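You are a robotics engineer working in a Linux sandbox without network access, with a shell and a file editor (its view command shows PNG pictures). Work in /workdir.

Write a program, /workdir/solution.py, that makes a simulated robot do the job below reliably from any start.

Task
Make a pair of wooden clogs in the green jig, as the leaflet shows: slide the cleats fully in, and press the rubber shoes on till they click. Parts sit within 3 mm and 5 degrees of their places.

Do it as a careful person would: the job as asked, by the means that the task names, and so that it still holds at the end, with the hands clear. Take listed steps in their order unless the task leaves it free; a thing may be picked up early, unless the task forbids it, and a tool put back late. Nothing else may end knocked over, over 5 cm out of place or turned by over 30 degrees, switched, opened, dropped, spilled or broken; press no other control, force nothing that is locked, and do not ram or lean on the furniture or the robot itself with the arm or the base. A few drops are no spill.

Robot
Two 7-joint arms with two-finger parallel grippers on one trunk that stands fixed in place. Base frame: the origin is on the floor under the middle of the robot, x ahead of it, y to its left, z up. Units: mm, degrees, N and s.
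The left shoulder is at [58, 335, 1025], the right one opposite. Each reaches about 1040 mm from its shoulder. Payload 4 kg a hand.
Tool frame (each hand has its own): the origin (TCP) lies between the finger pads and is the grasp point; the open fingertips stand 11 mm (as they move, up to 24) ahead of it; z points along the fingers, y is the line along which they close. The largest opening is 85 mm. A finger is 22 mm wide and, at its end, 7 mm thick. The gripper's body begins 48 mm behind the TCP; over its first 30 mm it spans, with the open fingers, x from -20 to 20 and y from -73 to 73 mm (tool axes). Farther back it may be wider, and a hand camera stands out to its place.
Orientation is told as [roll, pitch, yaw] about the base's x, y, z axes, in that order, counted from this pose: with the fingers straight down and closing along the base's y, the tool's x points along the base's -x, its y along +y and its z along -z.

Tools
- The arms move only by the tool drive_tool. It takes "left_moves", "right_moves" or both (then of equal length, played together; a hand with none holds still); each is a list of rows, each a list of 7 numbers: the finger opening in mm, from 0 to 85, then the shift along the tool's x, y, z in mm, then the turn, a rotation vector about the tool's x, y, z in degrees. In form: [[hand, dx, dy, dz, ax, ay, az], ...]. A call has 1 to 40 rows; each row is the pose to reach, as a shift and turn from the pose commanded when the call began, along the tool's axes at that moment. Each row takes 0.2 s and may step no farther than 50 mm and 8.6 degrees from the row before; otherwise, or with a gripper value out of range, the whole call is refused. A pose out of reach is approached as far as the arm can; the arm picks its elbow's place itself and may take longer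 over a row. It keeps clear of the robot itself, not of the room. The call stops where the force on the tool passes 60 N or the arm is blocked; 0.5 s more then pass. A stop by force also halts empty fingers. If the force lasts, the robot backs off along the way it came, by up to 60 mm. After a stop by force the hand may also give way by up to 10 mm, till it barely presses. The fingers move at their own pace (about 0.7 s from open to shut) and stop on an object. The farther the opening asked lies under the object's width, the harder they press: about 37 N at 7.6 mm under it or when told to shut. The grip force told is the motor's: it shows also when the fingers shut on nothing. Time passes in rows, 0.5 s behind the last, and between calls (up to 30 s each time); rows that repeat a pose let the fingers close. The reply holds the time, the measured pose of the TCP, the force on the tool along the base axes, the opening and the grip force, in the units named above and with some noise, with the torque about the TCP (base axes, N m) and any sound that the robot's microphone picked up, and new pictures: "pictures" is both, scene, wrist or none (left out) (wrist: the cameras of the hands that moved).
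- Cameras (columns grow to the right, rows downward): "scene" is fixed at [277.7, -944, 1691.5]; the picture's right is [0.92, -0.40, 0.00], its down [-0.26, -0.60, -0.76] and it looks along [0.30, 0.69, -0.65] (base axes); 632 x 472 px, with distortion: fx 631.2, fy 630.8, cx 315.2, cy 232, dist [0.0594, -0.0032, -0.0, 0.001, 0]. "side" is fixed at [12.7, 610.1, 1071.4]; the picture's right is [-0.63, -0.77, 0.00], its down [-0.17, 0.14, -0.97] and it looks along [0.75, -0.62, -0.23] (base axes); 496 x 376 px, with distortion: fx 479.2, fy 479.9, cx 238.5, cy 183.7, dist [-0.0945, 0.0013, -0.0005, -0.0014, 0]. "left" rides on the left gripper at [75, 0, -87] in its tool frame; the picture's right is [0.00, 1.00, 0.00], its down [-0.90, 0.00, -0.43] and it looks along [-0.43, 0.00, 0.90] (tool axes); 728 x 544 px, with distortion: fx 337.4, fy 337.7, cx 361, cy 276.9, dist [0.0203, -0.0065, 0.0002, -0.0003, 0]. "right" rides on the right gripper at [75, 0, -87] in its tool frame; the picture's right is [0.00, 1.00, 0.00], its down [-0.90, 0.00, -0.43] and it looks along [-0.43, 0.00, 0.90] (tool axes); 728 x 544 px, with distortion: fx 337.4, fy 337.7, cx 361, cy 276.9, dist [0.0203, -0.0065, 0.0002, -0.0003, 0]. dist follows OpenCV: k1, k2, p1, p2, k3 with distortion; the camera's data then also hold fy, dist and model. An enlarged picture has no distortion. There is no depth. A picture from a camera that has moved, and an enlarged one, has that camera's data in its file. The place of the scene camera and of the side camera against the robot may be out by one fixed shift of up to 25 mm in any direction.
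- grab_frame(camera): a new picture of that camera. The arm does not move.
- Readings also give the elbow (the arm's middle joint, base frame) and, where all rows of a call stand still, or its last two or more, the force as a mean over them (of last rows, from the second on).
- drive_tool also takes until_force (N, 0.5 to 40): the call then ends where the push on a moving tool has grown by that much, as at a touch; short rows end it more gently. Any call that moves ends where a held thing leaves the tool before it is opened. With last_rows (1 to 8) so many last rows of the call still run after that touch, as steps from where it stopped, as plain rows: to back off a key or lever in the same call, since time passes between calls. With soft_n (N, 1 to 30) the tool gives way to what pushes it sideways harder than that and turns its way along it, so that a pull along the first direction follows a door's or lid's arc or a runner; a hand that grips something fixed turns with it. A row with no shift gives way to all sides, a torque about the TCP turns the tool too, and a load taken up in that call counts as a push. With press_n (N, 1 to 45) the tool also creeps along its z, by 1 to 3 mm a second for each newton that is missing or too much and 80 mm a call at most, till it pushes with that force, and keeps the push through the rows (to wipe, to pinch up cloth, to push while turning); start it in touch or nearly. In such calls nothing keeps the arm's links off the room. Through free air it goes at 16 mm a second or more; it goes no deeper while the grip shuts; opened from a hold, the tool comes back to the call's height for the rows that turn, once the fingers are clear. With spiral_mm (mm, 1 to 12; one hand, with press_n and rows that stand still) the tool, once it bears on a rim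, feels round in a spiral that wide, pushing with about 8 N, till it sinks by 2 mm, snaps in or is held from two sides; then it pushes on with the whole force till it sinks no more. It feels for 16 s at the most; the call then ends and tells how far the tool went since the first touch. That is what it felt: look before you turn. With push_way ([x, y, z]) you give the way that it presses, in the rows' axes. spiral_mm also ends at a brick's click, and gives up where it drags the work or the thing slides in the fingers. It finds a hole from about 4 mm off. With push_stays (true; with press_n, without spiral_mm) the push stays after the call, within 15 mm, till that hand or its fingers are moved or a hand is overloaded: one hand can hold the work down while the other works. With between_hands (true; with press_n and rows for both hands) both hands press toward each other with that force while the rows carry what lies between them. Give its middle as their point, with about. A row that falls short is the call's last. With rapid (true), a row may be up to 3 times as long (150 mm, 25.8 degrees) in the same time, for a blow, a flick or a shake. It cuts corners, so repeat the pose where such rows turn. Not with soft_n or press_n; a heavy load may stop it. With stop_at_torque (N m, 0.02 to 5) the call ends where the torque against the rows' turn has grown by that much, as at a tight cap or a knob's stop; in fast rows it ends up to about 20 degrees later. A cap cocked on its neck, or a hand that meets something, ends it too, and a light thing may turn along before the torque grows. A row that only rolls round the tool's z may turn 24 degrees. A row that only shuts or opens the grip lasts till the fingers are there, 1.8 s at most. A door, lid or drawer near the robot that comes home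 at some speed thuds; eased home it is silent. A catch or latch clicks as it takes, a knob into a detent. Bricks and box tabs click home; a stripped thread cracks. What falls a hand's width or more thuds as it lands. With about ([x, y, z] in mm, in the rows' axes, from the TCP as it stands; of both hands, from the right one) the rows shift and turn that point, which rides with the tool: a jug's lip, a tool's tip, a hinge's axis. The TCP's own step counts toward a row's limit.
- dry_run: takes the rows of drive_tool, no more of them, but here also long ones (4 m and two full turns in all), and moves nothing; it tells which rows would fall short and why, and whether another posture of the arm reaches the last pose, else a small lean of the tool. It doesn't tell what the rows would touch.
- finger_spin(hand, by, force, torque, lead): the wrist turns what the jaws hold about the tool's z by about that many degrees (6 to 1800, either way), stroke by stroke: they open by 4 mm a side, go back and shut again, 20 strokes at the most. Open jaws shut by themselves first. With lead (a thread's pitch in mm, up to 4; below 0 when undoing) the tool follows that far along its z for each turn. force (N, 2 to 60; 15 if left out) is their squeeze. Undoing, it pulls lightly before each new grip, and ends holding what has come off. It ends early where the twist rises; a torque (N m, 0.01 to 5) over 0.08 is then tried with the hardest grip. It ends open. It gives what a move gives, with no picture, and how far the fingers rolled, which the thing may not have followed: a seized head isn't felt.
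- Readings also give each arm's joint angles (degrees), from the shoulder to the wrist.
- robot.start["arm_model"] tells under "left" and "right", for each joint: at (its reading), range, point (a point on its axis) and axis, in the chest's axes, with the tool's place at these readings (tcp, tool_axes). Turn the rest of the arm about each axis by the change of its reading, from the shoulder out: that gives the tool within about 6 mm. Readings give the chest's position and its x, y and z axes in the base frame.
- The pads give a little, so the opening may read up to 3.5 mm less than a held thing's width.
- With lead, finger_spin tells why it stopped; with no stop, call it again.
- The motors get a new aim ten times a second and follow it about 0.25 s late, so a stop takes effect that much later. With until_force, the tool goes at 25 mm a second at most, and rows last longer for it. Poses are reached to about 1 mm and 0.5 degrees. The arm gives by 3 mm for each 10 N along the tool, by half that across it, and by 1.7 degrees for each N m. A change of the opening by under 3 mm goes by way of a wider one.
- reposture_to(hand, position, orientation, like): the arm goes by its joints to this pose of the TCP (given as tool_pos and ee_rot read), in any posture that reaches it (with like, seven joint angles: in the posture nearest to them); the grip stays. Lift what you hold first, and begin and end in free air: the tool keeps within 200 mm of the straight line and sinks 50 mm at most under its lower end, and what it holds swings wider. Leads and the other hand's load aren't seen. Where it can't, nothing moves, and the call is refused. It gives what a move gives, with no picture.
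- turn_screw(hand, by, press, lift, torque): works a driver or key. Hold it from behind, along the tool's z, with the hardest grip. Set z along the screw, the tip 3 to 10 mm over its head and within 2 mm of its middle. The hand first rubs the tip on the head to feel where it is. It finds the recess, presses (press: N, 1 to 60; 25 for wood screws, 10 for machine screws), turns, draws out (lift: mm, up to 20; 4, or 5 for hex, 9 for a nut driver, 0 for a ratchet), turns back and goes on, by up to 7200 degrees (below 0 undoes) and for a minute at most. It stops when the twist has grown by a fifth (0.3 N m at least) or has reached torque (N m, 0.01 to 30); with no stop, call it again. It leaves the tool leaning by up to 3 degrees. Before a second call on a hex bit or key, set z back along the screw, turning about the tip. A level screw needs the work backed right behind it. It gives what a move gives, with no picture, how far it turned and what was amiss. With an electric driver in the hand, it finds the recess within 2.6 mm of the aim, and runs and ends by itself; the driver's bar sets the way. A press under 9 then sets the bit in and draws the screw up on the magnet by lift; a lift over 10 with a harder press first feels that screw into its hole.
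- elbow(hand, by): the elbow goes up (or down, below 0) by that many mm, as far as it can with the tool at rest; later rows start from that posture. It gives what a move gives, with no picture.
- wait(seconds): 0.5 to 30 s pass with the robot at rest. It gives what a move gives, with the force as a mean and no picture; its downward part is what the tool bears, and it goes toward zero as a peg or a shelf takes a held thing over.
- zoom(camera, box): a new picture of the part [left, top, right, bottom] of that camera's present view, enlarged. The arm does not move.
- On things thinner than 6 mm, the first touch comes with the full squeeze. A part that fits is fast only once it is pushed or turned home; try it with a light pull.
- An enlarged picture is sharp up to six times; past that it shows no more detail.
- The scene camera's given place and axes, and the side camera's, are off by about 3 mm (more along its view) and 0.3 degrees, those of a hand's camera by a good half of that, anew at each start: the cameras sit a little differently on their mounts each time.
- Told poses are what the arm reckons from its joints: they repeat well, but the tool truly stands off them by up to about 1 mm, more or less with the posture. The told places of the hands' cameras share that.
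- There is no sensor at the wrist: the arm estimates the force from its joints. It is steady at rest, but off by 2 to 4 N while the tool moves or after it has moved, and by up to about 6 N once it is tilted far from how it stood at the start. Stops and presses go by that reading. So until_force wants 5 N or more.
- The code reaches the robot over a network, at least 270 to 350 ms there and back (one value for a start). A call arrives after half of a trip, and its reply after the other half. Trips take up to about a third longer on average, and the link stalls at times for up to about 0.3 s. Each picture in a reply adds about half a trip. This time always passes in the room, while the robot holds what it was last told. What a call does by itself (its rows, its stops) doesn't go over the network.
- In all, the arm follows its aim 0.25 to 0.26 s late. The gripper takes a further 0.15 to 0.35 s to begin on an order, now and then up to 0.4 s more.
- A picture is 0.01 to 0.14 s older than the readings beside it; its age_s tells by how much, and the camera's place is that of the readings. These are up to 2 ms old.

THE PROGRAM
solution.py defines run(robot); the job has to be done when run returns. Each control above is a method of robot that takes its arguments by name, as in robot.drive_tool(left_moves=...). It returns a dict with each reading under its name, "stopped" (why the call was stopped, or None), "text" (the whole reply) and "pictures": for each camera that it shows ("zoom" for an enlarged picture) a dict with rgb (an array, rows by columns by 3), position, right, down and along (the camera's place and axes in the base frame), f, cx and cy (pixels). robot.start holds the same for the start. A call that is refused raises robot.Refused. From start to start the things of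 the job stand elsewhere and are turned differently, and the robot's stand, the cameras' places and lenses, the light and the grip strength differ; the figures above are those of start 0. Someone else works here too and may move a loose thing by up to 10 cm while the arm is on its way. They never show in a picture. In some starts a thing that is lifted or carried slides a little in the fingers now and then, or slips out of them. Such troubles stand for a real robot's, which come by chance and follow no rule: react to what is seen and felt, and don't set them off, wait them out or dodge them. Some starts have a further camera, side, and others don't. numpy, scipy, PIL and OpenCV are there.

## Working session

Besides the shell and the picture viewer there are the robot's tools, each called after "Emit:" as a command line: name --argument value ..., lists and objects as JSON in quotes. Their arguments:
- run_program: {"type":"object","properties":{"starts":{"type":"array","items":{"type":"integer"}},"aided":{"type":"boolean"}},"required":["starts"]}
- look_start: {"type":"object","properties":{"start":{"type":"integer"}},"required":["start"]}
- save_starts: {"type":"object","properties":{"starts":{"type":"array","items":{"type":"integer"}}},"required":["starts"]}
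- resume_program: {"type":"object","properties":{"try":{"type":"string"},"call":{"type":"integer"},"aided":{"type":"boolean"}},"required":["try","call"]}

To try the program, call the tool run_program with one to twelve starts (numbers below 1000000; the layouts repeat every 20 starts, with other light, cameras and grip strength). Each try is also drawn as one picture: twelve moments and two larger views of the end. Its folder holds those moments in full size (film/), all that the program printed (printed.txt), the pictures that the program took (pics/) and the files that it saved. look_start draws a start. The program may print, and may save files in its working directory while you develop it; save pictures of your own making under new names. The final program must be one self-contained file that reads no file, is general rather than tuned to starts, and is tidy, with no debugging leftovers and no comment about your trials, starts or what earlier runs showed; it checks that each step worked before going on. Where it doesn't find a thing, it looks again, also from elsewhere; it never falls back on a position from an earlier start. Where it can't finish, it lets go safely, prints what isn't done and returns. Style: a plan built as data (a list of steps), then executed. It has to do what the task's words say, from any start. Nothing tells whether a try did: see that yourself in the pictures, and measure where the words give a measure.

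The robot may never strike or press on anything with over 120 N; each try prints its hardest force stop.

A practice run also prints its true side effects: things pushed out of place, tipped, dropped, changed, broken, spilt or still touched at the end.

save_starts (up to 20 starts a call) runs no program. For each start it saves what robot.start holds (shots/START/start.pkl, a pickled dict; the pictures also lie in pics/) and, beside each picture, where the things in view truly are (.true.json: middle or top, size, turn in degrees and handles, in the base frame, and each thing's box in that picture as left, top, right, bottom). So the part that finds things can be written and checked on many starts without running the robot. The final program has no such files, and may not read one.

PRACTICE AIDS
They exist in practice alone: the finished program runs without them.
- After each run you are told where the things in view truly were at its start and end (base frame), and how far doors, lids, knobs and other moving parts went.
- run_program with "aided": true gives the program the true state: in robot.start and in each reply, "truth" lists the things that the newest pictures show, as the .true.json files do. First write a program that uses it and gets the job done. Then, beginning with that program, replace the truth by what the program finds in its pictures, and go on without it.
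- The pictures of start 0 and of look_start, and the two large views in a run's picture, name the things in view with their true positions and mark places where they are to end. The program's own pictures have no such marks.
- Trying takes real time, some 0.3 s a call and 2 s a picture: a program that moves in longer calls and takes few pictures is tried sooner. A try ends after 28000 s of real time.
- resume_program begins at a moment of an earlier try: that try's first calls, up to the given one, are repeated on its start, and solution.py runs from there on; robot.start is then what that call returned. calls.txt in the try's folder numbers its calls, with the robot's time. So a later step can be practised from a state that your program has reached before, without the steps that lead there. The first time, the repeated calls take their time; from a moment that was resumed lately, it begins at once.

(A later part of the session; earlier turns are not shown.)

```bash
cd /workdir && cat src/d_job.py
```

```text
# ---------------------------------------------------------------- the job

# width is what the fingers span, tip_height how high their tips take hold, carry_height how high it travels.
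Kind = namedtuple("Kind", "name shape likeness height width tip_height carry_height")
SOLES = Kind("sole", SOLE, sole_likeness, SOLE_HEIGHT, 55.6, 2.5, 57.0)
CLEATS = Kind("cleat", CLEAT, cleat_likeness, CLEAT_HEIGHT, 70.0, 16.0, 52.0)
SHOES = Kind("shoe", SHOE, shoe_likeness, SHOE_HEIGHT, 76.0, 2.5, 82.0)

# row is -1 for the groove nearer to the robot and 1 for the farther one.
Step = namedtuple("Step", "action kind side row")

ATTEMPTS = 8
BOARD_TOP = 9.0
SHOE_DEPTH = 7.8
# Where the hand looks from: ahead and outward, in the base frame for the jig, from the jig for the parts.
JIG_VIEWS = [(580, 30), (500, 60), (660, 60), (580, 200), (580, -80)]
PART_VIEWS = [(-155, 290), (-70, 290), (-220, 290), (-130, 100), (-130, 400)]


def grasp(kind, lean):
    """The tool's pose in the frame of a part that it holds."""
    sine, cosine = np.sin(np.radians(lean)), np.cos(np.radians(lean))
    tip = kind.tip_height + 9 * sine
    middle = (tip + kind.height) / 2
    return shift(z=middle) @ leaning(lean) @ shift(z=(middle - tip) / cosine - fingertip(kind.width))


def facing(part, like):
    """Of the two ways round that a part can be taken, the one nearer to a given pose."""
    return min((part, part @ turn(Z * 180)), key=lambda pose: gap(pose, like)[1])


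class Job:
    """The work in hand. fitted holds, for each finished step, its part's pose in the jig's frame."""

    def __init__(self, robot):
        self.hands = {side: Hand(robot, side) for side in ("left", "right")}
        self.jig, self.table, self.fitted = None, {}, {}
        self.source = None

    # ---- what is where

    def base(self, step):
        """The finished step whose part takes up this step's part."""
        kind, row = {"sole": (None, 0), "cleat": (SOLES, 0), "shoe": (CLEATS, step.row)}[step.kind.name]
        return next((done for done in self.fitted if done[1:] == (kind, step.side, row)), None)

    def place(self, step):
        """Where a step's part belongs, in the base frame."""
        if step.kind is SOLES:
            return self.jig @ shift(0, self.hands[step.side].out * NEST_Y, PLATE_TOP)
        seat = (shift(step.row * GROOVE_X, 0, GROOVE_FLOOR) if step.kind is CLEATS
                else shift(z=CLEAT_HEIGHT - SHOE_DEPTH))
        return self.jig @ level(self.fitted[self.base(step)]) @ seat

    def work(self, but=None):
        """The solids of the parts in the jig."""
        return [solid for step, pose in self.fitted.items() if step != but
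                for solid in placed(self.jig @ pose, step.kind.shape.solids)]

    def find_jig(self, hand):
        for ahead, outward in JIG_VIEWS:
            hand.travel(at_height(hand.aim, max(hand.aim[2, 3], 900)),
                        shift(ahead, hand.out * outward, 1000) @ leaning(25), rest=2)
            if hand.mount is CAMERA_MOUNT and not hand.calibrate():
                continue
            view = hand.look()
            jig = find_jig(view)
            if jig is not None:
                self.jig, self.table[hand] = jig, table_colour(view, jig)
                log('jig found', to_step(self.jig), self.table[hand])
                return
        raise Trouble("the jig is not in sight")

    def track_jig(self, view, solids):
        """Measures the jig anew, as it stands loose on the table."""
        starts = around(level(self.jig), (0, -5, 5), (0, -5, 5), [0], [0], [0], (0, -3, 3))
        fit = view.best_fit(JIG, starts, (2, 2, 2, 0.15, 0.15, 0.5), 0.7, solids=solids + self.work(), margin=1.0)
        log('  jig', to_step(fit.pose), round(fit.support, 2), fit.count)
        if not fit.good(0.55, 40):
            show(view, [(JIG, fit.pose, solids + self.work(), 1.0)], 'jiglost')
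            raise JigLost("the jig is not where it was")
        self.jig = fit.pose

    def measure(self, view, step, pose, solids=(), spread=(2, 2, 2, 1, 1, 2)):
        """Fits a step's part in the jig."""
        solids = [*solids, *self.work(but=step), *placed(self.jig, JIG.solids)]
        fit = view.fit(step.kind.shape, pose, spread, solids, margin=-0.3)
        log('  measure', step.kind.name, to_step(inv(self.jig) @ fit.pose), round(fit.support, 2), fit.count)
        self.shown = [(JIG, self.jig, solids[:-len(JIG.solids)] + placed(fit.pose, step.kind.shape.solids), 1.0), (step.kind.shape, fit.pose, solids, -0.3)]  # debug
        return fit

    def observe(self, hand, step, resting=False):
        """Measures the held part, the jig and the part that it goes on, all in one picture."""
        view, kind, base = hand.look(), step.kind, self.base(step)
        middle = shift(z=kind.height / 2)
        slides = around(hand.pose @ hand.load @ middle,
                        (0, -4, 4, -8, 8), [0], (0, -3, 4, -8), [0], range(-24, 25, 6), [0])
        held = view.best_fit(kind.shape, [pose @ inv(middle) for pose in slides], (3, 0.5, 3, 0.3, 0.5, 0.3), 0.8,
                             margin=-1.2, reaches=(7, 5, 3, 2, 2, 1.5))
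        log('  in hand', to_step(inv(hand.pose @ hand.load) @ held.pose), round(held.support, 2), held.count)
        if not held.good(0.65):
            show(view, [(kind.shape, held.pose, [], -1.2)], 'badhold')
            raise BadHold(f"the {kind.name} does not sit well in the fingers")
        solids = placed(held.pose, kind.shape.solids)
        self.track_jig(view, solids)
        self.shown = [(JIG, self.jig, solids + self.work(), 1.0)]  # debug
        if base:
            fit = self.measure(view, base, self.jig @ level(self.fitted[base]), solids, (1, 1, 0.3, 0.1, 0.1, 0.5))
            if fit.good():
                self.fitted[base] = inv(self.jig) @ fit.pose
        if resting:
            held = view.fit(kind.shape, at_height(held.pose, self.place(step)[2, 3]), (1, 0.5, 0.03, 0.3, 1, 0.3),
                            margin=-1.2, reaches=(3, 2, 1.5))
            log('  resting', to_step(inv(hand.pose @ hand.load) @ held.pose), round(held.support, 2), held.count)
        hand.load = inv(hand.pose) @ held.pose
        show(view, [(kind.shape, held.pose, [], -1.2), *self.shown], 'observe')

    def detect(self, hand, kind, centre, radius):
        """The loose parts of a kind that a new picture shows near the centre, the surest first."""
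        view = hand.look()

        def likeness(colours):
            return kind.likeness(*view.tints(colours, self.table[hand]))

        starts = view.search(kind.shape, kind.height - 0.5, centre, radius, likeness, most=10)
        fits = [view.fit(kind.shape, start, (5, 5, 2, 0.3, 0.3, 5)) for start in starts]
        taken, found = self.work(), []
        for fit in sorted(fits, key=lambda fit: -fit.support):
            top = apply(fit.pose, list(product((-4, 0, 4), range(-24, 25, 8), [kind.height])))
            top = top[view.shows(top)]
            if (fit.good(0.72, 50) and len(top) and likeness(view.colours(view.project(top)[None])).mean() > 0.5
                    and not hidden(fit.pose[None, :3, 3], fit.pose[:3, 3] + 80 * Z, taken, 4)[0]
                    and hand.out * (inv(self.jig) @ fit.pose)[1, 3] > -135):
                found.append(level(fit.pose))
                taken += placed(fit.pose, kind.shape.solids)
        log('detect', kind.name, [(*to_step(f.pose)[[0, 1, 2, 5]].round(1).tolist(), float(round(f.support, 2)), f.count, any(gap(f.pose, p)[0] < .01 for p in found)) for f in fits if f.support > 0.6])
        show(view, [(kind.shape, p) for p in found], 'det')
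        return found

    # ---- taking and leaving parts

    def park(self, hand, viewpoint=PART_VIEWS[0]):
        ahead, outward = viewpoint
        clear = at_height(hand.aim, max(hand.aim[2, 3], self.jig[2, 3] + 130))
        goal = shift(*self.jig[:3, 3] + (ahead, hand.out * outward, 255)) @ leaning(25)
        if max(gap(hand.aim, goal)) > 5:
            hand.travel(clear, goal, rest=2)

    def choose_grip(self, hand, step, part):
        """The way round and the least lean with which the hand reaches both the part and its place."""
        part = facing(part, np.eye(4))
        for lean in range(15, 46, 3):
            grip = grasp(step.kind, lean)
            if max(hand.stretch(shift(z=50) @ pose @ grip) for pose in (part, self.place(step))) < 0.94:
                return part, grip
        return None

    def approach(self, hand, step, part):
        """Brings the open hand over a part, looking again on the way in case it has been moved."""
        hand.grip = min(FULLY_OPEN, step.kind.width + 24)
        for height in (130, 45, 45, 45):
            choice = self.choose_grip(hand, step, part)
            if not choice:
                break
            expected, grip = choice
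            hand.travel(shift(z=height) @ expected @ grip, rest=2)
            seen = self.detect(hand, step.kind, expected[:3, 3], 160)
            if not seen:
                break
            part = facing(min(seen, key=lambda pose: gap(pose, expected)[0]), expected)
            if height < 50 and max(gap(part, expected)) < 8:
                return part, grip
        return None

    def fetch(self, hand, step):
        """Finds a part for the step and takes hold of it."""
        for viewpoint in PART_VIEWS:
            self.park(hand, viewpoint)
            below = np.r_[hand.pose[:2, 3] + (100, 0), self.jig[2, 3] + BOARD_TOP]
            for part in self.detect(hand, step.kind, below, 240)[:2]:
                choice = self.approach(hand, step, part)
                if choice:
                    return self.take(hand, step.kind, *choice)
                self.park(hand, viewpoint)
        raise Trouble(f"no {step.kind.name} is in sight and in reach")

    def take(self, hand, kind, part, grip):
        goal = part @ grip
        hand.move(shift(z=22) @ goal, goal, pace=5, until_force=8)
        if hand.pose[2, 3] > goal[2, 3] + 4:
            raise Trouble(f"the fingers met something on their way to the {kind.name}")
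        hand.set_grip(0)
        log('take', hand.opening, to_step(inv(goal) @ hand.pose), 'lean', round(gap(grip, CAMERA_AHEAD)[1]))
        if abs(hand.opening - kind.width) > 3.5:
            raise Trouble(f"the fingers missed the {kind.name}")
        # The pads centre the part and square it up; only its place in their plane is left.
        hand.load = inv(grip) @ from_step(to_step(grip @ inv(hand.pose) @ part) * (1, 0, 1, 0, 1, 0))
        self.source = part

    def near(self, hand, step, x=0.0, y=0.0, z=0.0):
        """The pose this far ahead, outward and above a part's place."""
        return self.place(step) @ shift(x, hand.out * y, z)

    def offset(self, hand, step):
        """How far the held part is ahead, outward and above its place."""
        return (inv(self.place(step)) @ hand.pose @ hand.load)[:3, 3] * (1, hand.out, 1)

    def carry(self, hand, kind, goal):
        """Lifts the held part and brings it over the goal."""
        z = self.jig[2, 3] + kind.carry_height
        hand.bring(at_height(hand.aim @ hand.load, z), at_height(goal, z), pace=25, rest=2)

    def release(self, hand):
        hand.relax()
        hand.set_grip(hand.opening + 6.5)
        hand.travel(shift(z=45) @ hand.aim, rest=2)

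    def put_back(self, hand, kind):
        """Sets the held part down where it was taken from."""
        self.carry(hand, kind, self.source)
        hand.move(shift(z=-4) @ self.source @ inv(hand.load), pace=5, until_force=6)
        self.release(hand)

    # ---- the three operations, each begun with the part in the fingers

    def lay_sole(self, hand, step, bias):
        """Lowers the sole beside the tall centre stops, eases it up to them, and sets it down."""
        self.carry(hand, SOLES, self.near(hand, step, 0, 2))
        self.observe(hand, step)
        hand.bring(self.near(hand, step, bias, 2, 27), self.near(hand, step, bias, 2, 14), pace=5, until_force=8)
        hand.settle_on(self.near(hand, step, bias, 2, 14), (0.35, 1, 1, 0.5, 0.5, 0.4))
        self.push(hand, step, -0.5)
        log('side', self.offset(hand, step), hand.force)
        hand.nudge(-17 * Z, pace=3, until_force=8)
        log('down', self.offset(hand, step), hand.force)
        if self.offset(hand, step)[2] > 3:
            raise Trouble("the sole rests on a stop")

    def push(self, hand, step, goal, **options):
        """Aims the held part at this far outward of its place. Returns how far outward it then is."""
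        place = self.place(step)
        aimed = (inv(place) @ hand.aim @ hand.load)[1, 3]
        hand.nudge(place[:3, 1] * (hand.out * goal - aimed), **options)
        log('push', goal, self.offset(hand, step), hand.force)
        return self.offset(hand, step)[1]

    def slide_cleat(self, hand, step, bias):
        """Sets the cleat on the runway, lines it up with the groove, and slides it to the centre stop."""
        self.carry(hand, CLEATS, self.near(hand, step, 0, 75))
        self.observe(hand, step)
        hand.bring(self.near(hand, step, bias, 74, 3.5), pace=6)
        hand.settle_on(self.near(hand, step, bias, 74, 3.5), (0.6, 1, 1, 0.4, 0.6, 0.4))
        hand.nudge(-6.5 * Z, pace=2)
        log('down', self.offset(hand, step), hand.force)
        hand.move(at_height(hand.aim, hand.pose[2, 3] - 1))
        self.observe(hand, step, resting=True)
        log('rest', self.offset(hand, step), hand.force)
        hand.settle_on(self.near(hand, step, bias, 74), (0.3, 1.2, FREE, FREE, FREE, 0.6))
        log('ready', self.offset(hand, step), hand.force)
        # The jig stands loose, so the pushes are kept short and light: a cleat that lags has jammed.
        entered = all(self.push(hand, step, goal, pace=4) < goal + 3 for goal in (65, 57))
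        if not (entered and any(self.push(hand, step, 4, pace=4, until_force=6) < 8 for _ in range(3))):
            self.push(hand, step, 76, pace=5)
            raise Trouble("the cleat jams in its groove")
        if not any(self.push(hand, step, goal, pace=3) < 1.0 for goal in (-4, -6, -8)):
            self.push(hand, step, 76, pace=5)
            raise Trouble("the cleat stops short of the centre stop")

    def press_shoe(self, hand, step, bias):
        """Lowers the shoe over its cleat and presses until it clicks."""
        self.carry(hand, SHOES, self.near(hand, step, -22))
        self.observe(hand, step)
        hand.bring(self.near(hand, step, bias, 0, 18), self.near(hand, step, bias, 0, 11), pace=8)
        hand.settle_on(self.near(hand, step, bias, 0, 11), (0.4, 0.4, 1, 0.6, 0.6, 0.5))
        log('ready', self.offset(hand, step), hand.force)
        hand.clicked = False
        hand.nudge(-13 * Z, pace=2)
        log('press', self.offset(hand, step), hand.force, hand.clicked)
        for _ in range(4):
            # The aim gives way sideways, so that the push stays upright.
            hand.nudge(np.r_[0.5 * hand.force[:2] - 1.5 * self.jig[:2, 0], -7], pace=2)
            log('press', self.offset(hand, step), hand.force, hand.clicked)
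            if hand.clicked or self.offset(hand, step)[2] > SHOE_DEPTH - 2.5:
                break
        if not hand.clicked and self.offset(hand, step)[2] > 1.5:
            hand.relax()
            raise Trouble("the shoe does not go over its cleat")

    # ---- steps

    def check(self, hand, step):
        """Sees whether the part that was just let go sits in its place."""
        view, place = hand.look(), self.place(step)
        self.track_jig(view, placed(place, step.kind.shape.solids))
        fit = self.measure(view, step, self.place(step))
        show(view, self.shown, 'check')
        log('CHECK', to_step(inv(self.place(step)) @ fit.pose), round(fit.support, 2))
        distance, angle = gap(self.place(step), fit.pose)
        if not fit.good(0.6) or distance > 3.5 or angle > 3.5:
            raise Trouble(f"the {step.kind.name} does not sit in its place")
        self.fitted[step] = inv(self.jig) @ fit.pose

    def recover(self, hand, step, trouble):
        """Gets the hand into a state from which the step can be tried again."""
        if hand.load is None:
            hand.set_grip(max(hand.opening, step.kind.width) + 6.5)
        elif isinstance(trouble, BadHold):
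            self.put_back(hand, step.kind)
        if isinstance(trouble, JigLost):
            self.find_jig(hand)

    def do(self, step):
        hand, trouble = self.hands[step.side], None
        for bias in (0, 0, 0.7, -0.7, 0, 1.4, -1.4, 0):
            try:
                if trouble:
                    self.recover(hand, step, trouble)
                if hand.load is None:
                    self.fetch(hand, step)
                step.action(self, hand, step, bias)
                self.release(hand)
                self.check(hand, step)
                self.park(hand)
                return
            except Trouble as error:
                trouble = error
                print(f"{describe(step)}: {trouble}")
                log('TROUBLE', trouble)
        raise trouble

    def prepare(self):
        for hand in self.hands.values():
            hand.face_camera_ahead()
            hand.travel(shift(550, hand.out * 300, 1000) @ leaning(25))
        for hand in self.hands.values():
            self.find_jig(hand)
            self.park(hand)


class JigLost(Trouble):
    """The jig has to be looked for from above."""


class BadHold(Trouble):
    """The part has to be set down and taken anew."""


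def describe(step):
    return " ".join(filter(None, (step.side, ("near", "", "far")[step.row + 1], step.kind.name)))


PLAN = [
    Step(Job.lay_sole, SOLES, "right", 0),
    Step(Job.lay_sole, SOLES, "left", 0),
    Step(Job.slide_cleat, CLEATS, "left", -1),
    Step(Job.slide_cleat, CLEATS, "left", 1),
    Step(Job.slide_cleat, CLEATS, "right", -1),
    Step(Job.slide_cleat, CLEATS, "right", 1),
    Step(Job.press_shoe, SHOES, "right", -1),
    Step(Job.press_shoe, SHOES, "right", 1),
    Step(Job.press_shoe, SHOES, "left", -1),
    Step(Job.press_shoe, SHOES, "left", 1),
]


def run(robot):
    job = Job(robot)
    try:
        job.prepare()
        for step in PLAN:
            job.do(step)
    except (Trouble, robot.Refused) as trouble:
        print(f"Giving up: {trouble}")
    undone = [describe(step) for step in PLAN if step not in job.fitted]
    print("Not done: " + ", ".join(undone) if undone else "Both clogs are finished.")
```

```bash
cd /workdir && ls runs runs/010_start100 runs/010_start100/pics && cat runs/010_start100/printed.txt | tail -40 && cat mont.py
```

```text
runs:
002_start7
003_start7
004_start7
006_start7
007_start7
008_start7
009_start7
010_start100
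010_start101
010_start102
010_start103

runs/010_start100:
c008.pkl
c009.pkl
c012.pkl
c013.pkl
c015.pkl
c017.pkl
c019.pkl
c025.pkl
c027.pkl
c029.pkl
c031.pkl
c033.pkl
c036.pkl
c038.pkl
c040.pkl
c042.pkl
c044.pkl
c047.pkl
c049.pkl
c051.pkl
c053.pkl
c055.pkl
c058.pkl
c060.pkl
c062.pkl
c064.pkl
c066.pkl
c069.pkl
c071.pkl
c073.pkl
c075.pkl
c077.pkl
c080.pkl
c082.pkl
c084.pkl
c086.pkl
c088.pkl
c091.pkl
c093.pkl
c095.pkl
c097.pkl
c099.pkl
calls.txt
film
film.png
pics
printed.txt
s014.pkl
solution.py
trace.txt
v015_01_det.jpg
v017_02_det.jpg
v019_03_det.jpg
v025_04_det.jpg
v027_05_det.jpg
v029_06_det.jpg
v031_07_det.jpg
v033_08_det.jpg
v036_09_det.jpg
v038_10_det.jpg
v040_11_det.jpg
v042_12_det.jpg
v044_13_det.jpg
v047_14_det.jpg
v049_15_det.jpg
v051_16_det.jpg
v053_17_det.jpg
v055_18_det.jpg
v058_19_det.jpg
v060_20_det.jpg
v062_21_det.jpg
v064_22_det.jpg
v066_23_det.jpg
v069_24_det.jpg
v071_25_det.jpg
v073_26_det.jpg
v075_27_det.jpg
v077_28_det.jpg
v080_29_det.jpg
v082_30_det.jpg
v084_31_det.jpg
v086_32_det.jpg
v088_33_det.jpg
v091_34_det.jpg
v093_35_det.jpg
v095_36_det.jpg
v097_37_det.jpg
v099_38_det.jpg

runs/010_start100/pics:
000_left.json
000_left.png
000_right.json
000_right.png
000_scene.json
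000_scene.png
000_side.json
000_side.png
010_left.json
010_left.png
011_left.json
011_left.png
015_right.json
015_right.png
016_right.json
016_right.png
019_right.json
019_right.png
021_right.json
021_right.png
024_right.json
024_right.png
032_right.json
032_right.png
034_right.json
034_right.png
037_right.json
037_right.png
039_right.json
039_right.png
042_right.json
042_right.png
046_right.json
046_right.png
049_right.json
049_right.png
052_right.json
052_right.png
054_right.json
054_right.png
057_right.json
057_right.png
061_right.json
061_right.png
064_right.json
064_right.png
067_right.json
067_right.png
069_right.json
069_right.png
072_right.json
072_right.png
075_right.json
075_right.png
078_right.json
078_right.png
080_right.json
080_right.png
083_right.json
083_right.png
085_right.json
085_right.png
089_right.json
089_right.png
091_right.json
091_right.png
094_right.json
094_right.png
096_right.json
096_right.png
099_right.json
099_right.png
102_right.json
102_right.png
104_right.json
104_right.png
107_right.json
107_right.png
109_right.json
109_right.png
112_right.json
112_right.png
115_right.json
115_right.png
117_right.json
117_right.png
120_right.json
120_right.png
122_right.json
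122_right.png
124_right.json
124_right.png
[44] detect sole []
right sole: no sole is in sight and in reach
[44] TROUBLE no sole is in sight and in reach
[47] detect sole []
[49] detect sole [(710.9, -335.0, 750.9, 7.2, 0.66, 218, False)]
[51] detect sole [(713.7, -335.8, 748.3, 3.4, 0.61, 202, False)]
[53] detect sole [(712.2, -341.8, 751.4, 6.3, 0.62, 218, False)]
[55] detect sole []
right sole: no sole is in sight and in reach
[55] TROUBLE no sole is in sight and in reach
[58] detect sole []
[60] detect sole [(711.0, -334.6, 751.2, 7.3, 0.67, 218, False)]
[62] detect sole [(714.2, -335.9, 748.1, 3.5, 0.61, 202, False)]
[64] detect sole [(710.7, -330.2, 753.1, 6.0, 0.63, 218, False)]
[66] detect sole []
right sole: no sole is in sight and in reach
[66] TROUBLE no sole is in sight and in reach
[69] detect sole []
[71] detect sole [(710.9, -334.7, 751.2, 7.3, 0.66, 218, False), (711.9, -338.0, 751.8, 4.5, 0.61, 218, False)]
[73] detect sole [(713.6, -336.4, 749.3, 3.3, 0.65, 201, False)]
[75] detect sole [(712.3, -339.7, 751.6, 4.5, 0.61, 218, False)]
[77] detect sole []
right sole: no sole is in sight and in reach
[77] TROUBLE no sole is in sight and in reach
[80] detect sole [(713.9, -339.5, 751.3, 2.4, 0.64, 218, False)]
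[82] detect sole [(710.7, -334.8, 751.2, 7.2, 0.64, 218, False)]
[84] detect sole [(713.9, -336.2, 749.1, 3.4, 0.65, 201, False)]
[86] detect sole [(711.9, -340.9, 751.9, 6.1, 0.6, 218, False)]
[88] detect sole [(711.6, -334.2, 752.5, 5.7, 0.62, 218, False)]
right sole: no sole is in sight and in reach
[88] TROUBLE no sole is in sight and in reach
[91] detect sole []
[93] detect sole [(710.9, -334.6, 750.8, 7.3, 0.67, 218, False)]
[95] detect sole [(713.9, -336.0, 748.7, 3.3, 0.61, 201, False)]
[97] detect sole [(710.2, -330.4, 753.5, 6.0, 0.66, 218, False), (711.6, -341.7, 751.5, 6.6, 0.63, 218, False)]
[99] detect sole [(711.3, -334.0, 752.8, 5.7, 0.6, 218, False), (711.7, -337.6, 752.6, 2.8, 0.6, 218, False)]
right sole: no sole is in sight and in reach
[99] TROUBLE no sole is in sight and in reach
Giving up: no sole is in sight and in reach
Not done: right sole, left sole, left near cleat, left far cleat, right near cleat, right far cleat, right near shoe, right far shoe, left near shoe, left far shoe
import sys
from PIL import Image
out=sys.argv[1]; n=int(sys.argv[2]); fs=sys.argv[3:]
ims=[Image.open(f) for f in fs]
w=max(i.width for i in ims);h=max(i.height for i in ims)
W=Image.new('RGB',(n*w,((len(ims)+n-1)//n)*h))
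for k,i in enumerate(ims): W.paste(i,((k%n)*w,(k//n)*h))
W.save(out)
```

View /workdir/start0/pics/000_scene.png

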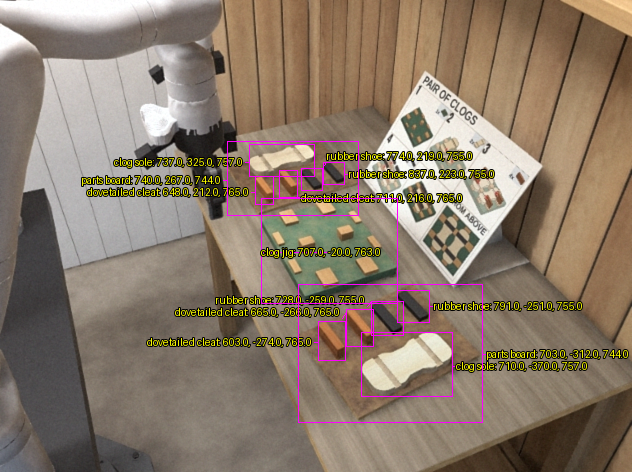

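```bash
cd /workdir && python3 mont.py /tmp/m.png 2 runs/010_start100/pics/024_right.png runs/010_start100/pics/034_right.png runs/010_start100/pics/037_right.png runs/010_start100/pics/039_right.png; head -40 runs/010_start100/trace.txt | cut -c1-260; cat runs/010_start100/calls.txt | head -30
```

```text
1 2.0 left 5 [387.9, 673.1, 1021.3] [0.0, 0.2, -100.2] F [-0.4, 0.5, -1.2] M [-0.04, -0.22, 0.03] 85.1 0.0 [-84.1, 43.0, -75.6, 79.4, 41.6, 88.1, -67.9] []
2 4.3 left 4 [387.6, 672.6, 1020.9] [-0.1, 0.1, 179.9] F [-1.2, 1.9, 0.6] M [-0.16, -0.1, -0.4] 85.1 0.1 [-84.9, 54.7, -94.3, 79.4, 55.7, 99.5, 1.3] []
3 8.3 left 15 [549.8, 300.2, 999.6] [0.0, 24.9, 179.7] F [-1.4, 0.5, 1.0] M [-0.27, -0.07, -0.14] 85.1 0.0 [-49.0, 39.6, -87.3, 106.1, 62.5, 60.9, -57.2] []
4 10.6 right 5 [515.6, -172.1, 1010.7] [-0.1, -0.1, -100.2] F [0.4, -0.7, 0.7] M [0.16, 0.07, 0.08] 85.1 0.0 [40.6, 27.4, 34.6, 81.2, -15.5, 76.3, 74.4] []
5 12.5 right 4 [515.4, -171.2, 1010.3] [-0.1, 0.3, 179.9] F [1.5, -2.1, 0.9] M [0.46, 0.2, -0.01] 85.1 0.1 [61.4, 47.4, 88.1, 82.6, -47.7, 93.4, 21.7] []
6 14.6 right 6 [550.2, -299.9, 999.9] [-0.3, 24.9, 179.9] F [0.6, -0.9, 1.1] M [0.06, 0.08, 0.02] 85.1 0.0 [63.3, 38.3, 94.8, 109.4, -58.6, 60.5, 49.6] []
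7 18.1 left 13 [580.1, 30.1, 1000.0] [0.0, 24.9, 179.8] F [-1.2, -1.0, -0.2] M [-0.03, -0.23, -0.14] 85.1 0.0 [2.4, 45.2, -68.6, 81.7, 66.4, 74.0, -76.4] []
10 23.7 left 12 [551.6, 269.1, 992.5] [0.0, 24.9, -179.8] F [0.9, 0.2, -0.6] M [0.03, -0.07, 0.08] 85.1 0.0 [-42.7, 38.8, -84.0, 106.0, 63.1, 60.3, -62.1] []
11 27.3 right 13 [580.0, -29.6, 999.1] [0.1, 24.9, -180.0] F [1.3, -2.7, 0.4] M [0.47, 0.22, -0.03] 85.1 0.0 [79.0, 56.2, 93.5, 84.9, -60.2, 71.1, 9.2] []
14 33.2 right 13 [552.3, -310.5, 993.4] [0.0, 24.9, 180.0] F [0.1, -1.1, 0.7] M [0.16, 0.01, -0.02] 85.1 0.1 [61.2, 38.5, 93.5, 109.8, -59.5, 59.8, 51.6] []
16 37.3 right 9 [706.0, -370.3, 902.2] [0.3, 15.2, -173.4] F [0.5, -2.0, -0.1] M [0.4, 0.11, 0.06] 80.3 0.0 [26.4, 57.6, 70.9, 74.7, -64.9, 72.5, 49.4] []
18 40.5 right 5 [706.0, -370.3, 817.8] [-0.1, 15.0, -173.3] F [0.0, -1.6, 1.6] M [0.25, 0.07, 0.1] 80.3 0.0 [25.6, 63.7, 66.6, 79.3, -71.4, 65.5, 54.8] []
20 45.2 right 13 [705.8, -370.6, 772.5] [-0.1, 15.0, -173.4] F [0.5, -0.3, 1.2] M [0.22, 0.07, 0.16] 80.3 0.0 [25.0, 67.4, 64.2, 80.7, -75.3, 62.0, 57.6] []
21 47.4 right 1 [706.0, -370.4, 773.0] [-0.1, 15.0, -173.3] F [0.0, -1.4, 0.6] M [0.41, 0.04, 0.22] 56.0 38.7 [25.0, 67.3, 64.2, 80.6, -75.2, 62.0, 57.6] []
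22 50.4 right 20 [704.8, -245.6, 819.5] [-0.2, 15.0, -175.8] F [-1.1, -1.6, -0.1] M [0.45, -0.23, 0.1] 0.0 30.8 [38.8, 64.5, 68.4, 78.9, -69.7, 64.0, 39.0] ['stopped in row 11 (right hand): the held thing left the tool; the commanded pose is now the measured o
23 52.3 right 1 [704.9, -248.9, 819.9] [-0.1, 15.1, -176.0] F [0.8, -1.8, 0.3] M [0.37, 0.16, 0.13] 62.1 0.1 [38.6, 64.5, 68.4, 79.0, -69.7, 63.9, 39.0] []
24 55.6 right 12 [551.6, -313.5, 993.1] [0.0, 25.0, 180.0] F [2.6, -1.9, 0.6] M [0.37, 0.42, 0.12] 62.1 0.1 [61.0, 37.2, 92.4, 110.1, -58.5, 58.4, 51.2] []
26 59.3 right 6 [637.6, -310.4, 992.7] [0.1, 24.9, -180.0] F [-1.0, -2.5, 0.4] M [0.46, -0.07, 0.25] 62.1 0.1 [48.4, 44.3, 83.2, 94.6, -62.0, 63.4, 45.4] []
28 63.7 right 9 [488.1, -310.4, 992.5] [0.1, 24.9, -180.0] F [1.1, -0.9, 1.6] M [0.29, 0.28, -0.06] 62.1 0.0 [73.7, 33.2, 103.3, 120.0, -54.9, 55.3, 53.3] []
30 68.5 right 11 [578.1, -120.6, 992.6] [0.1, 24.9, -180.0] F [-0.4, -3.6, 0.0] M [0.63, 0.0, 0.17] 62.1 0.1 [75.9, 50.8, 93.1, 96.0, -60.1, 65.4, 22.9] []
32 73.8 right 14 [577.1, -420.9, 993.1] [0.1, 25.0, -180.0] F [2.4, -2.2, 0.3] M [0.56, 0.46, 0.14] 62.1 0.0 [39.1, 37.3, 84.5, 104.0, -61.4, 62.5, 63.5] []
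34 76.7 right 1 [577.1, -420.8, 993.0] [0.1, 25.0, -180.0] F [1.7, -2.4, 1.5] M [0.58, 0.42, 0.11] 69.1 0.0 [39.2, 37.3, 84.5, 104.0, -61.4, 62.5, 63.5] []
35 79.0 right 7 [552.5, -311.3, 992.6] [0.1, 25.0, -180.0] F [0.7, -3.2, 0.4] M [0.53, 0.11, 0.25] 69.1 0.1 [61.1, 38.5, 93.4, 110.0, -59.5, 59.5, 51.7] []
37 82.7 right 6 [637.2, -310.8, 993.1] [0.1, 25.0, -180.0] F [-0.8, -1.8, 0.9] M [0.19, 0.07, 0.03] 69.1 0.1 [48.7, 44.9, 84.3, 94.7, -62.8, 64.2, 45.8] []
39 87.1 right 9 [486.8, -310.4, 992.1] [0.1, 25.0, 180.0] F [1.8, -2.0, 0.8] M [0.42, 0.29, 0.11] 69.1 0.0 [73.5, 34.4, 104.4, 120.2, -56.0, 56.6, 54.5] []
41 91.7 right 11 [577.4, -120.9, 992.4] [0.1, 25.0, -180.0] F [0.6, -2.5, -0.6] M [0.44, 0.09, 0.08] 69.1 0.1 [76.0, 51.6, 94.2, 96.2, -61.0, 66.3, 23.6] []
43 97.1 right 14 [577.0, -421.2, 993.4] [0.1, 25.0, -180.0] F [0.3, -2.2, 0.0] M [0.41, 0.1, 0.06] 69.1 0.0 [39.3, 37.9, 85.4, 104.0, -62.1, 63.4, 64.0] []
45 100.0 right 1 [577.0, -421.2, 993.3] [0.1, 25.0, -180.0] F [0.2, -1.0, 0.3] M [0.33, 0.13, -0.02] 76.0 0.1 [39.3, 38.0, 85.4, 104.0, -62.1, 63.4, 63.9] []
46 102.3 right 7 [552.2, -310.9, 993.0] [0.2, 25.0, -180.0] F [0.5, -3.1, -0.9] M [0.43, -0.03, 0.31] 76.0 0.1 [61.3, 39.3, 94.4, 110.0, -60.2, 60.5, 52.2] []
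48 106.1 right 6 [637.7, -311.2, 993.0] [0.1, 24.9, -180.0] F [0.1, -2.0, 0.1] M [0.45, 0.04, 0.09] 76.0 0.1 [48.7, 45.5, 85.1, 94.7, -63.5, 65.0, 46.2] []
50 110.4 right 9 [486.7, -310.7, 992.7] [0.0, 25.1, 180.0] F [1.5, -2.7, -0.2] M [0.54, 0.37, 0.25] 76.0 0.0 [73.2, 35.2, 105.1, 120.2, -56.8, 57.5, 55.4] []
52 115.1 right 11 [577.6, -121.0, 993.3] [0.1, 25.1, 180.0] F [1.2, -1.9, -0.6] M [0.17, 0.25, 0.09] 76.0 0.1 [76.0, 52.2, 95.1, 96.3, -61.8, 67.0, 24.0] []
54 120.3 right 14 [577.4, -421.0, 992.9] [0.0, 25.1, 180.0] F [-0.4, -1.6, 0.2] M [0.14, 0.06, 0.11] 76.0 0.1 [39.4, 38.7, 86.2, 104.1, -63.1, 64.2, 64.6] []
56 123.4 right 1 [577.4, -421.0, 992.8] [0.0, 25.1, 180.0] F [0.5, -2.0, 0.6] M [0.2, 0.18, 0.14] 83.2 0.0 [39.4, 38.7, 86.3, 104.1, -63.1, 64.2, 64.6] []
57 125.8 right 7 [552.0, -310.8, 993.0] [0.0, 25.1, 180.0] F [1.3, -3.4, 0.3] M [0.47, 0.13, 0.3] 83.2 0.1 [61.2, 40.1, 95.3, 110.2, -61.2, 61.5, 53.0] []
59 129.5 right 6 [637.2, -310.5, 992.5] [0.0, 25.1, -180.0] F [0.7, -3.0, 0.6] M [0.38, 0.08, 0.08] 83.2 0.0 [48.9, 46.3, 86.2, 95.0, -64.6, 65.7, 46.9] []
61 133.8 right 9 [487.4, -311.0, 992.6] [0.0, 25.1, 180.0] F [1.1, -2.1, -0.7] M [0.45, -0.08, 0.2] 83.2 0.1 [72.7, 36.4, 105.8, 120.2, -57.8, 58.9, 56.4] []
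63 138.5 right 11 [577.5, -120.7, 992.8] [0.0, 25.1, 180.0] F [-0.5, -1.8, -0.1] M [0.22, 0.04, 0.14] 83.2 0.1 [75.9, 53.0, 95.9, 96.3, -62.7, 67.9, 24.6] []
65 144.0 right 14 [577.4, -421.3, 992.8] [0.0, 25.1, 180.0] F [1.7, -1.3, 0.8] M [0.18, 0.24, 0.07] 83.2 0.1 [39.4, 39.5, 87.3, 104.1, -63.8, 65.2, 65.2] []
67 146.8 right 1 [577.3, -421.2, 992.7] [0.0, 25.1, 180.0] F [2.7, -1.6, 0.6] M [0.21, 0.36, 0.01] 83.2 0.1 [39.5, 39.5, 87.3, 104.1, -63.8, 65.2, 65.2] []
1 2.0 s drive_tool
2 4.3 s drive_tool
3 8.3 s drive_tool
4 10.6 s drive_tool
5 12.5 s drive_tool
6 14.6 s drive_tool
7 18.1 s drive_tool
8 18.5 s grab_frame
9 19.1 s grab_frame
10 23.7 s drive_tool
11 27.3 s drive_tool
12 27.6 s grab_frame
13 28.2 s grab_frame
14 33.2 s drive_tool
15 33.6 s grab_frame
16 37.3 s drive_tool
17 37.8 s grab_frame
18 40.5 s drive_tool
19 40.9 s grab_frame
20 45.2 s drive_tool
21 47.4 s drive_tool
22 50.4 s drive_tool
23 52.3 s drive_tool
24 55.6 s drive_tool
25 56.0 s grab_frame
26 59.3 s drive_tool
27 59.7 s grab_frame
28 63.7 s drive_tool
29 64.2 s grab_frame
30 68.5 s drive_tool
```

View /tmp/m.png

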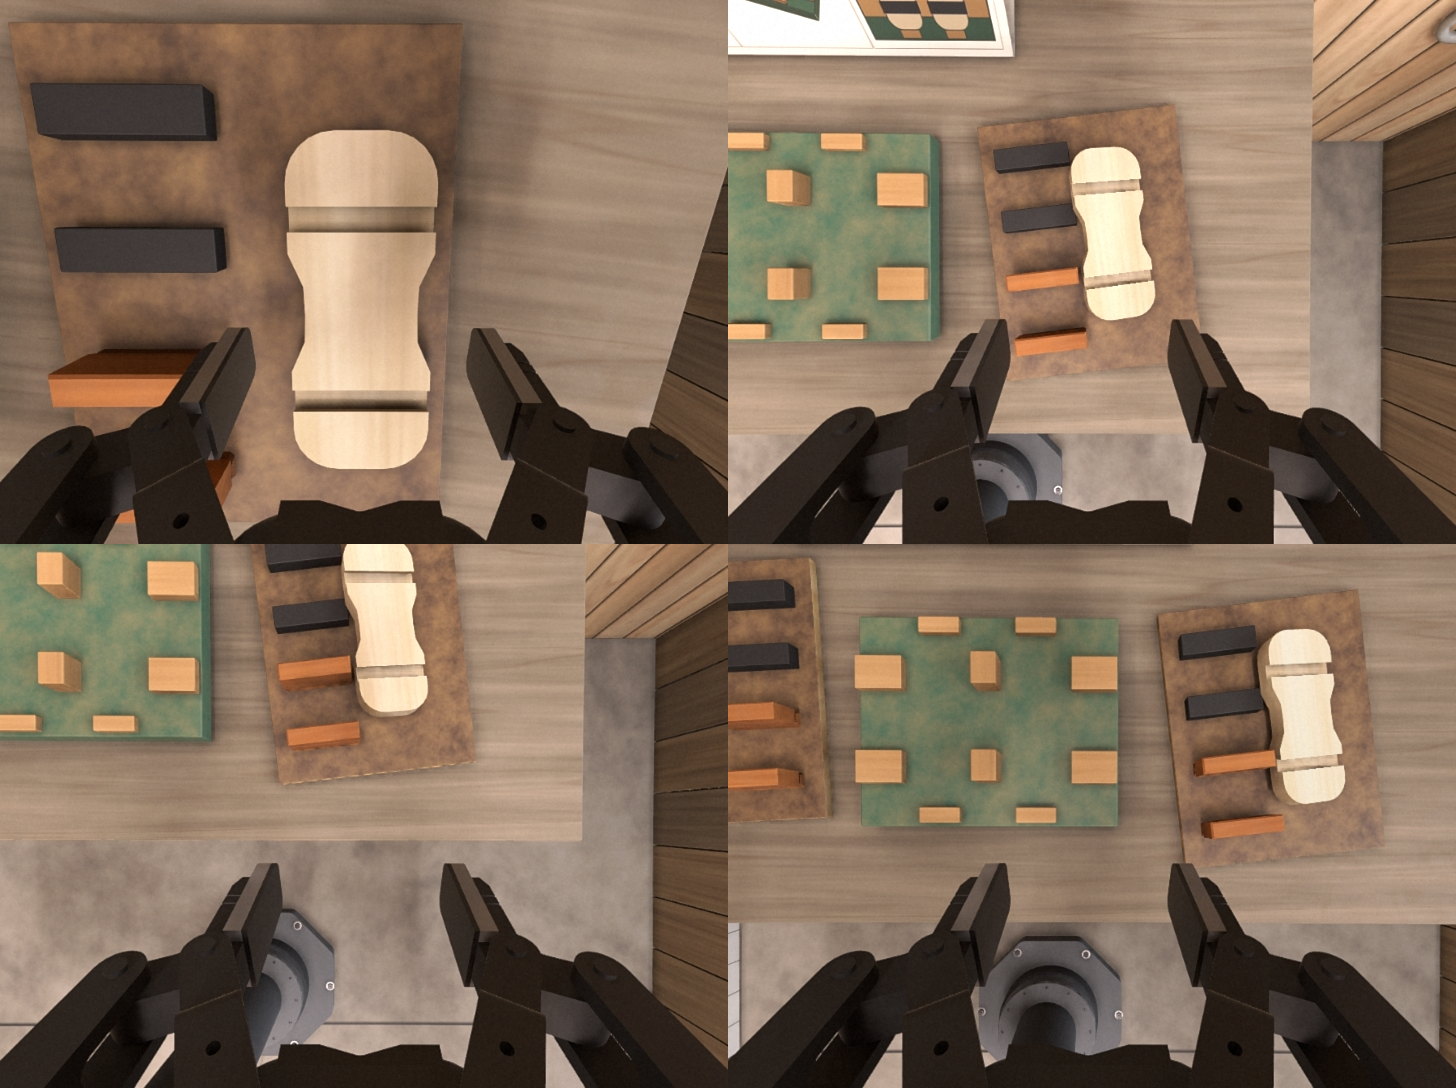

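```bash
cd /workdir && for r in runs/00*; do echo $r; ls $r/pics | wc -l; tail -3 $r/printed.txt | cut -c1-200; done; ls pics; cat body.py | head -40; cat kin.py
```

```text
runs/002_start7
28
jig {'position': array([ 435.6,  506.6, 1602.3]), 'right': array([-0.8782, -0.4784,  0.    ]), 'down': array([-0.3939,  0.7232, -0.5673]), 'along': array([ 0.2714, -0.4982, -0.8235]), 'f': 1577.4, 'cx
lb {'position': array([ 435.6,  506.6, 1602.3]), 'right': array([-0.8782, -0.4784,  0.    ]), 'down': array([-0.3939,  0.7232, -0.5673]), 'along': array([ 0.2714, -0.4982, -0.8235]), 'f': 1591.0, 'cx'
rb {'position': array([ 435.6,  506.6, 1602.3]), 'right': array([-0.8782, -0.4784,  0.    ]), 'down': array([-0.3939,  0.7232, -0.5673]), 'along': array([ 0.2714, -0.4982, -0.8235]), 'f': 1584.9, 'cx'
runs/003_start7
30
Refused: -339 is not a number from 0 to 544
runs/004_start7
58
right t 43.9 [ 659.9 -330.   899.4] [0.2, 0.3, -0.1] F [-1.2 -0.3  0.1] M [0.01, -0.35, 0.19] w 85.0 0.0 None ["right joints allow a turn about the tool's z of: [360.0, -30.0]"]
right t 46.1 [ 699.8 -372.7  850.2] [-0.3, -0.1, -0.1] F [-0.4 -0.5  0.5] M [0.18, -0.16, 0.2] w 85.0 0.0 None ["right joints allow a turn about the tool's z of: [360.0, -20.0]"]
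right t 50.8 [ 520.1 -261.   790.2] [0.1, -35.0, 0.1] F [1.5 0.5 1.1] M [0.11, -0.01, 0.16] w 85.0 0.1 None ["right joints allow a turn about the tool's z of: [270.0, -180.0]"]
runs/006_start7
46
l3 [753.1  27.8 820.1] [0.3, 15.3, 180.0] [ 75.83  -0.25 -86.56] [-42.99   0.03  90.29] [ -0.   100.    -0.04] [33.4, 65.1, 24.1, 42.5, -17.8, 60.8, -18.6]
left t 91.5 [850.6 219.8 800.6] [-0.3, 19.9, 179.6] F [ 0.8  1.  -1.4] M [-0.17, 0.03, -0.1] w 85.0 0.0 None ["left joints allow a turn about the tool's z of: [190.0, -180.0]"]
l4 [850.6 219.4 800.8] [-0.3, 19.9, 179.5] [ 75.69  -0.32 -86.29] [-42.94  -0.03  90.32] [  0.09 100.     0.07] [14.6, 69.0, 20.0, 37.9, -18.3, 55.3, -2.1]
runs/007_start7
8
chest position: [-0.0, 0.1, 1024.8]
chest axes: [[1.0, 0.0, 0.0], [0.0, 1.0, 0.0], [0.0, 0.0, 1.0]]
{'stopped': None, 'text': 'every row is in reach', 'every row is in reach': '', 'pictures': {}}
runs/008_start7
96
[266] press [44.91 47.42 57.95  0.01 -0.16 -0.17] [-7.9  2.5 18.5] 0.0 []
[267] press [44.84 47.4  57.96 -0.09 -0.26 -0.2 ] [-9.7  3.2 21.9] 0.0 []
[271] placed [45.13 49.22 56.19 -0.35 -0.14 -4.77] 0.20610687022900764 131 0.23834196891191708
runs/009_start7
64
[293]   measure shoe [46.77 47.09 57.88 -0.19  0.2  -0.07] 0.99 94
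[293] CHECK [ 0.34  0.07  1.26 -0.19  0.2  -0.21] 0.99
Both clogs are finished.
def rz(a): return Rot.from_euler('z',a,degrees=True).as_matrix()
def ry(a): return Rot.from_euler('y',a,degrees=True).as_matrix()
def rx(a): return Rot.from_euler('x',a,degrees=True).as_matrix()
def lean(a,yaw=0): return rz(yaw)@ry(-a)@ori(0,0,180)
def run(robot):
    np.set_printoptions(precision=2,suppress=True)
    R=Arm(robot,'right')
    R.go([600,-200,950],ori(0,0,-90),hold=1)
    R.go([707,-68,830],lean(15),hold=2)
    def step(d,rot=(0,0,0),n=2,**k):
        p0=R.p;R0=R.R
        r=robot.drive_tool(right_moves=[[R.open,*map(float,R.R.T@d),*map(float,R.R.T@rot)]]*n,pictures='none',**k);R.read(r)
        print(d,rot,'->',R.p-p0,Rot.from_matrix(R.R@R0.T).as_rotvec(degrees=True),R.p,R.f,r['stopped'] or '',r['time_s'])
    for ax in (0,1):
        e=np.eye(3)[ax]
        for s in (.3,.3,.3,.3,.3,-.5,-.5,-.5,-.5,1,1,-1,-1,2,-2): step(s*e)
    for s in (.2,.2,.2,-.4,-.4,1,-1): step(np.zeros(3),np.array([0,0,s]))
    for s in (-3,-3,-3,3,3,3): step(np.array([0,0,s]))
    step(np.zeros(3),n=10)
    R.go([707,-68,795],lean(15),hold=2)
    R.go([707,-68,765],lean(15),step=2,until_force=8)
    step(np.zeros(3))
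    step(np.zeros(3))
    step(np.array([0,0,-1.]))
    step(np.array([0,0,-1.]))
    step(np.array([0,0,-1.]))
    step(np.zeros(3))
    step(np.array([0,0,1.]))
    step(np.array([0,0,10.]))
    print(R.r['text'])
    print(robot.dry_run(right_moves=[[85,0,0,0,0,0,0],[85,-300,0,0,0,0,0]]))
import numpy as np,pickle
from scipy.spatial.transform import Rotation as Rot
from scipy.optimize import least_squares
from lib0 import ori
st=pickle.load(open('shots/0/start.pkl','rb'))
def fk(side,q):
    m=st['arm_model'][side]
    R=np.eye(3);t=np.zeros(3)
    for a,p,d in zip(m['axis'],m['point'],np.array(q)-m['at']):
        r=Rot.from_rotvec(np.array(a)*np.radians(d)).as_matrix();p=np.array(p)
        t=t+R@(p-r@p);R=R@r
    return R@m['tcp']+t+np.array([0,0,1024.8]),R@np.array(m['tool_axes']).T
def ik(side,p,R,q0=None):
    m=st['arm_model'][side];q0=np.array(m['at'] if q0 is None else q0)
    rg=np.array(m['range'])
    def f(q):
        pp,RR=fk(side,q)
        return np.r_[pp-p,5*Rot.from_matrix(RR.T@R).as_rotvec(degrees=True),.003*(q-q0)]
    s=least_squares(f,np.clip(q0,rg[:,0]+1,rg[:,1]-1),bounds=(rg[:,0],rg[:,1]))
    return s.x.round(),np.linalg.norm(s.fun[:6]).round(1)
def reach(side,p,R):
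    w=np.array(p)-309.5*R[:,2]
    return np.linalg.norm(w-[59,335 if side=='left' else -335,1024.8])
```

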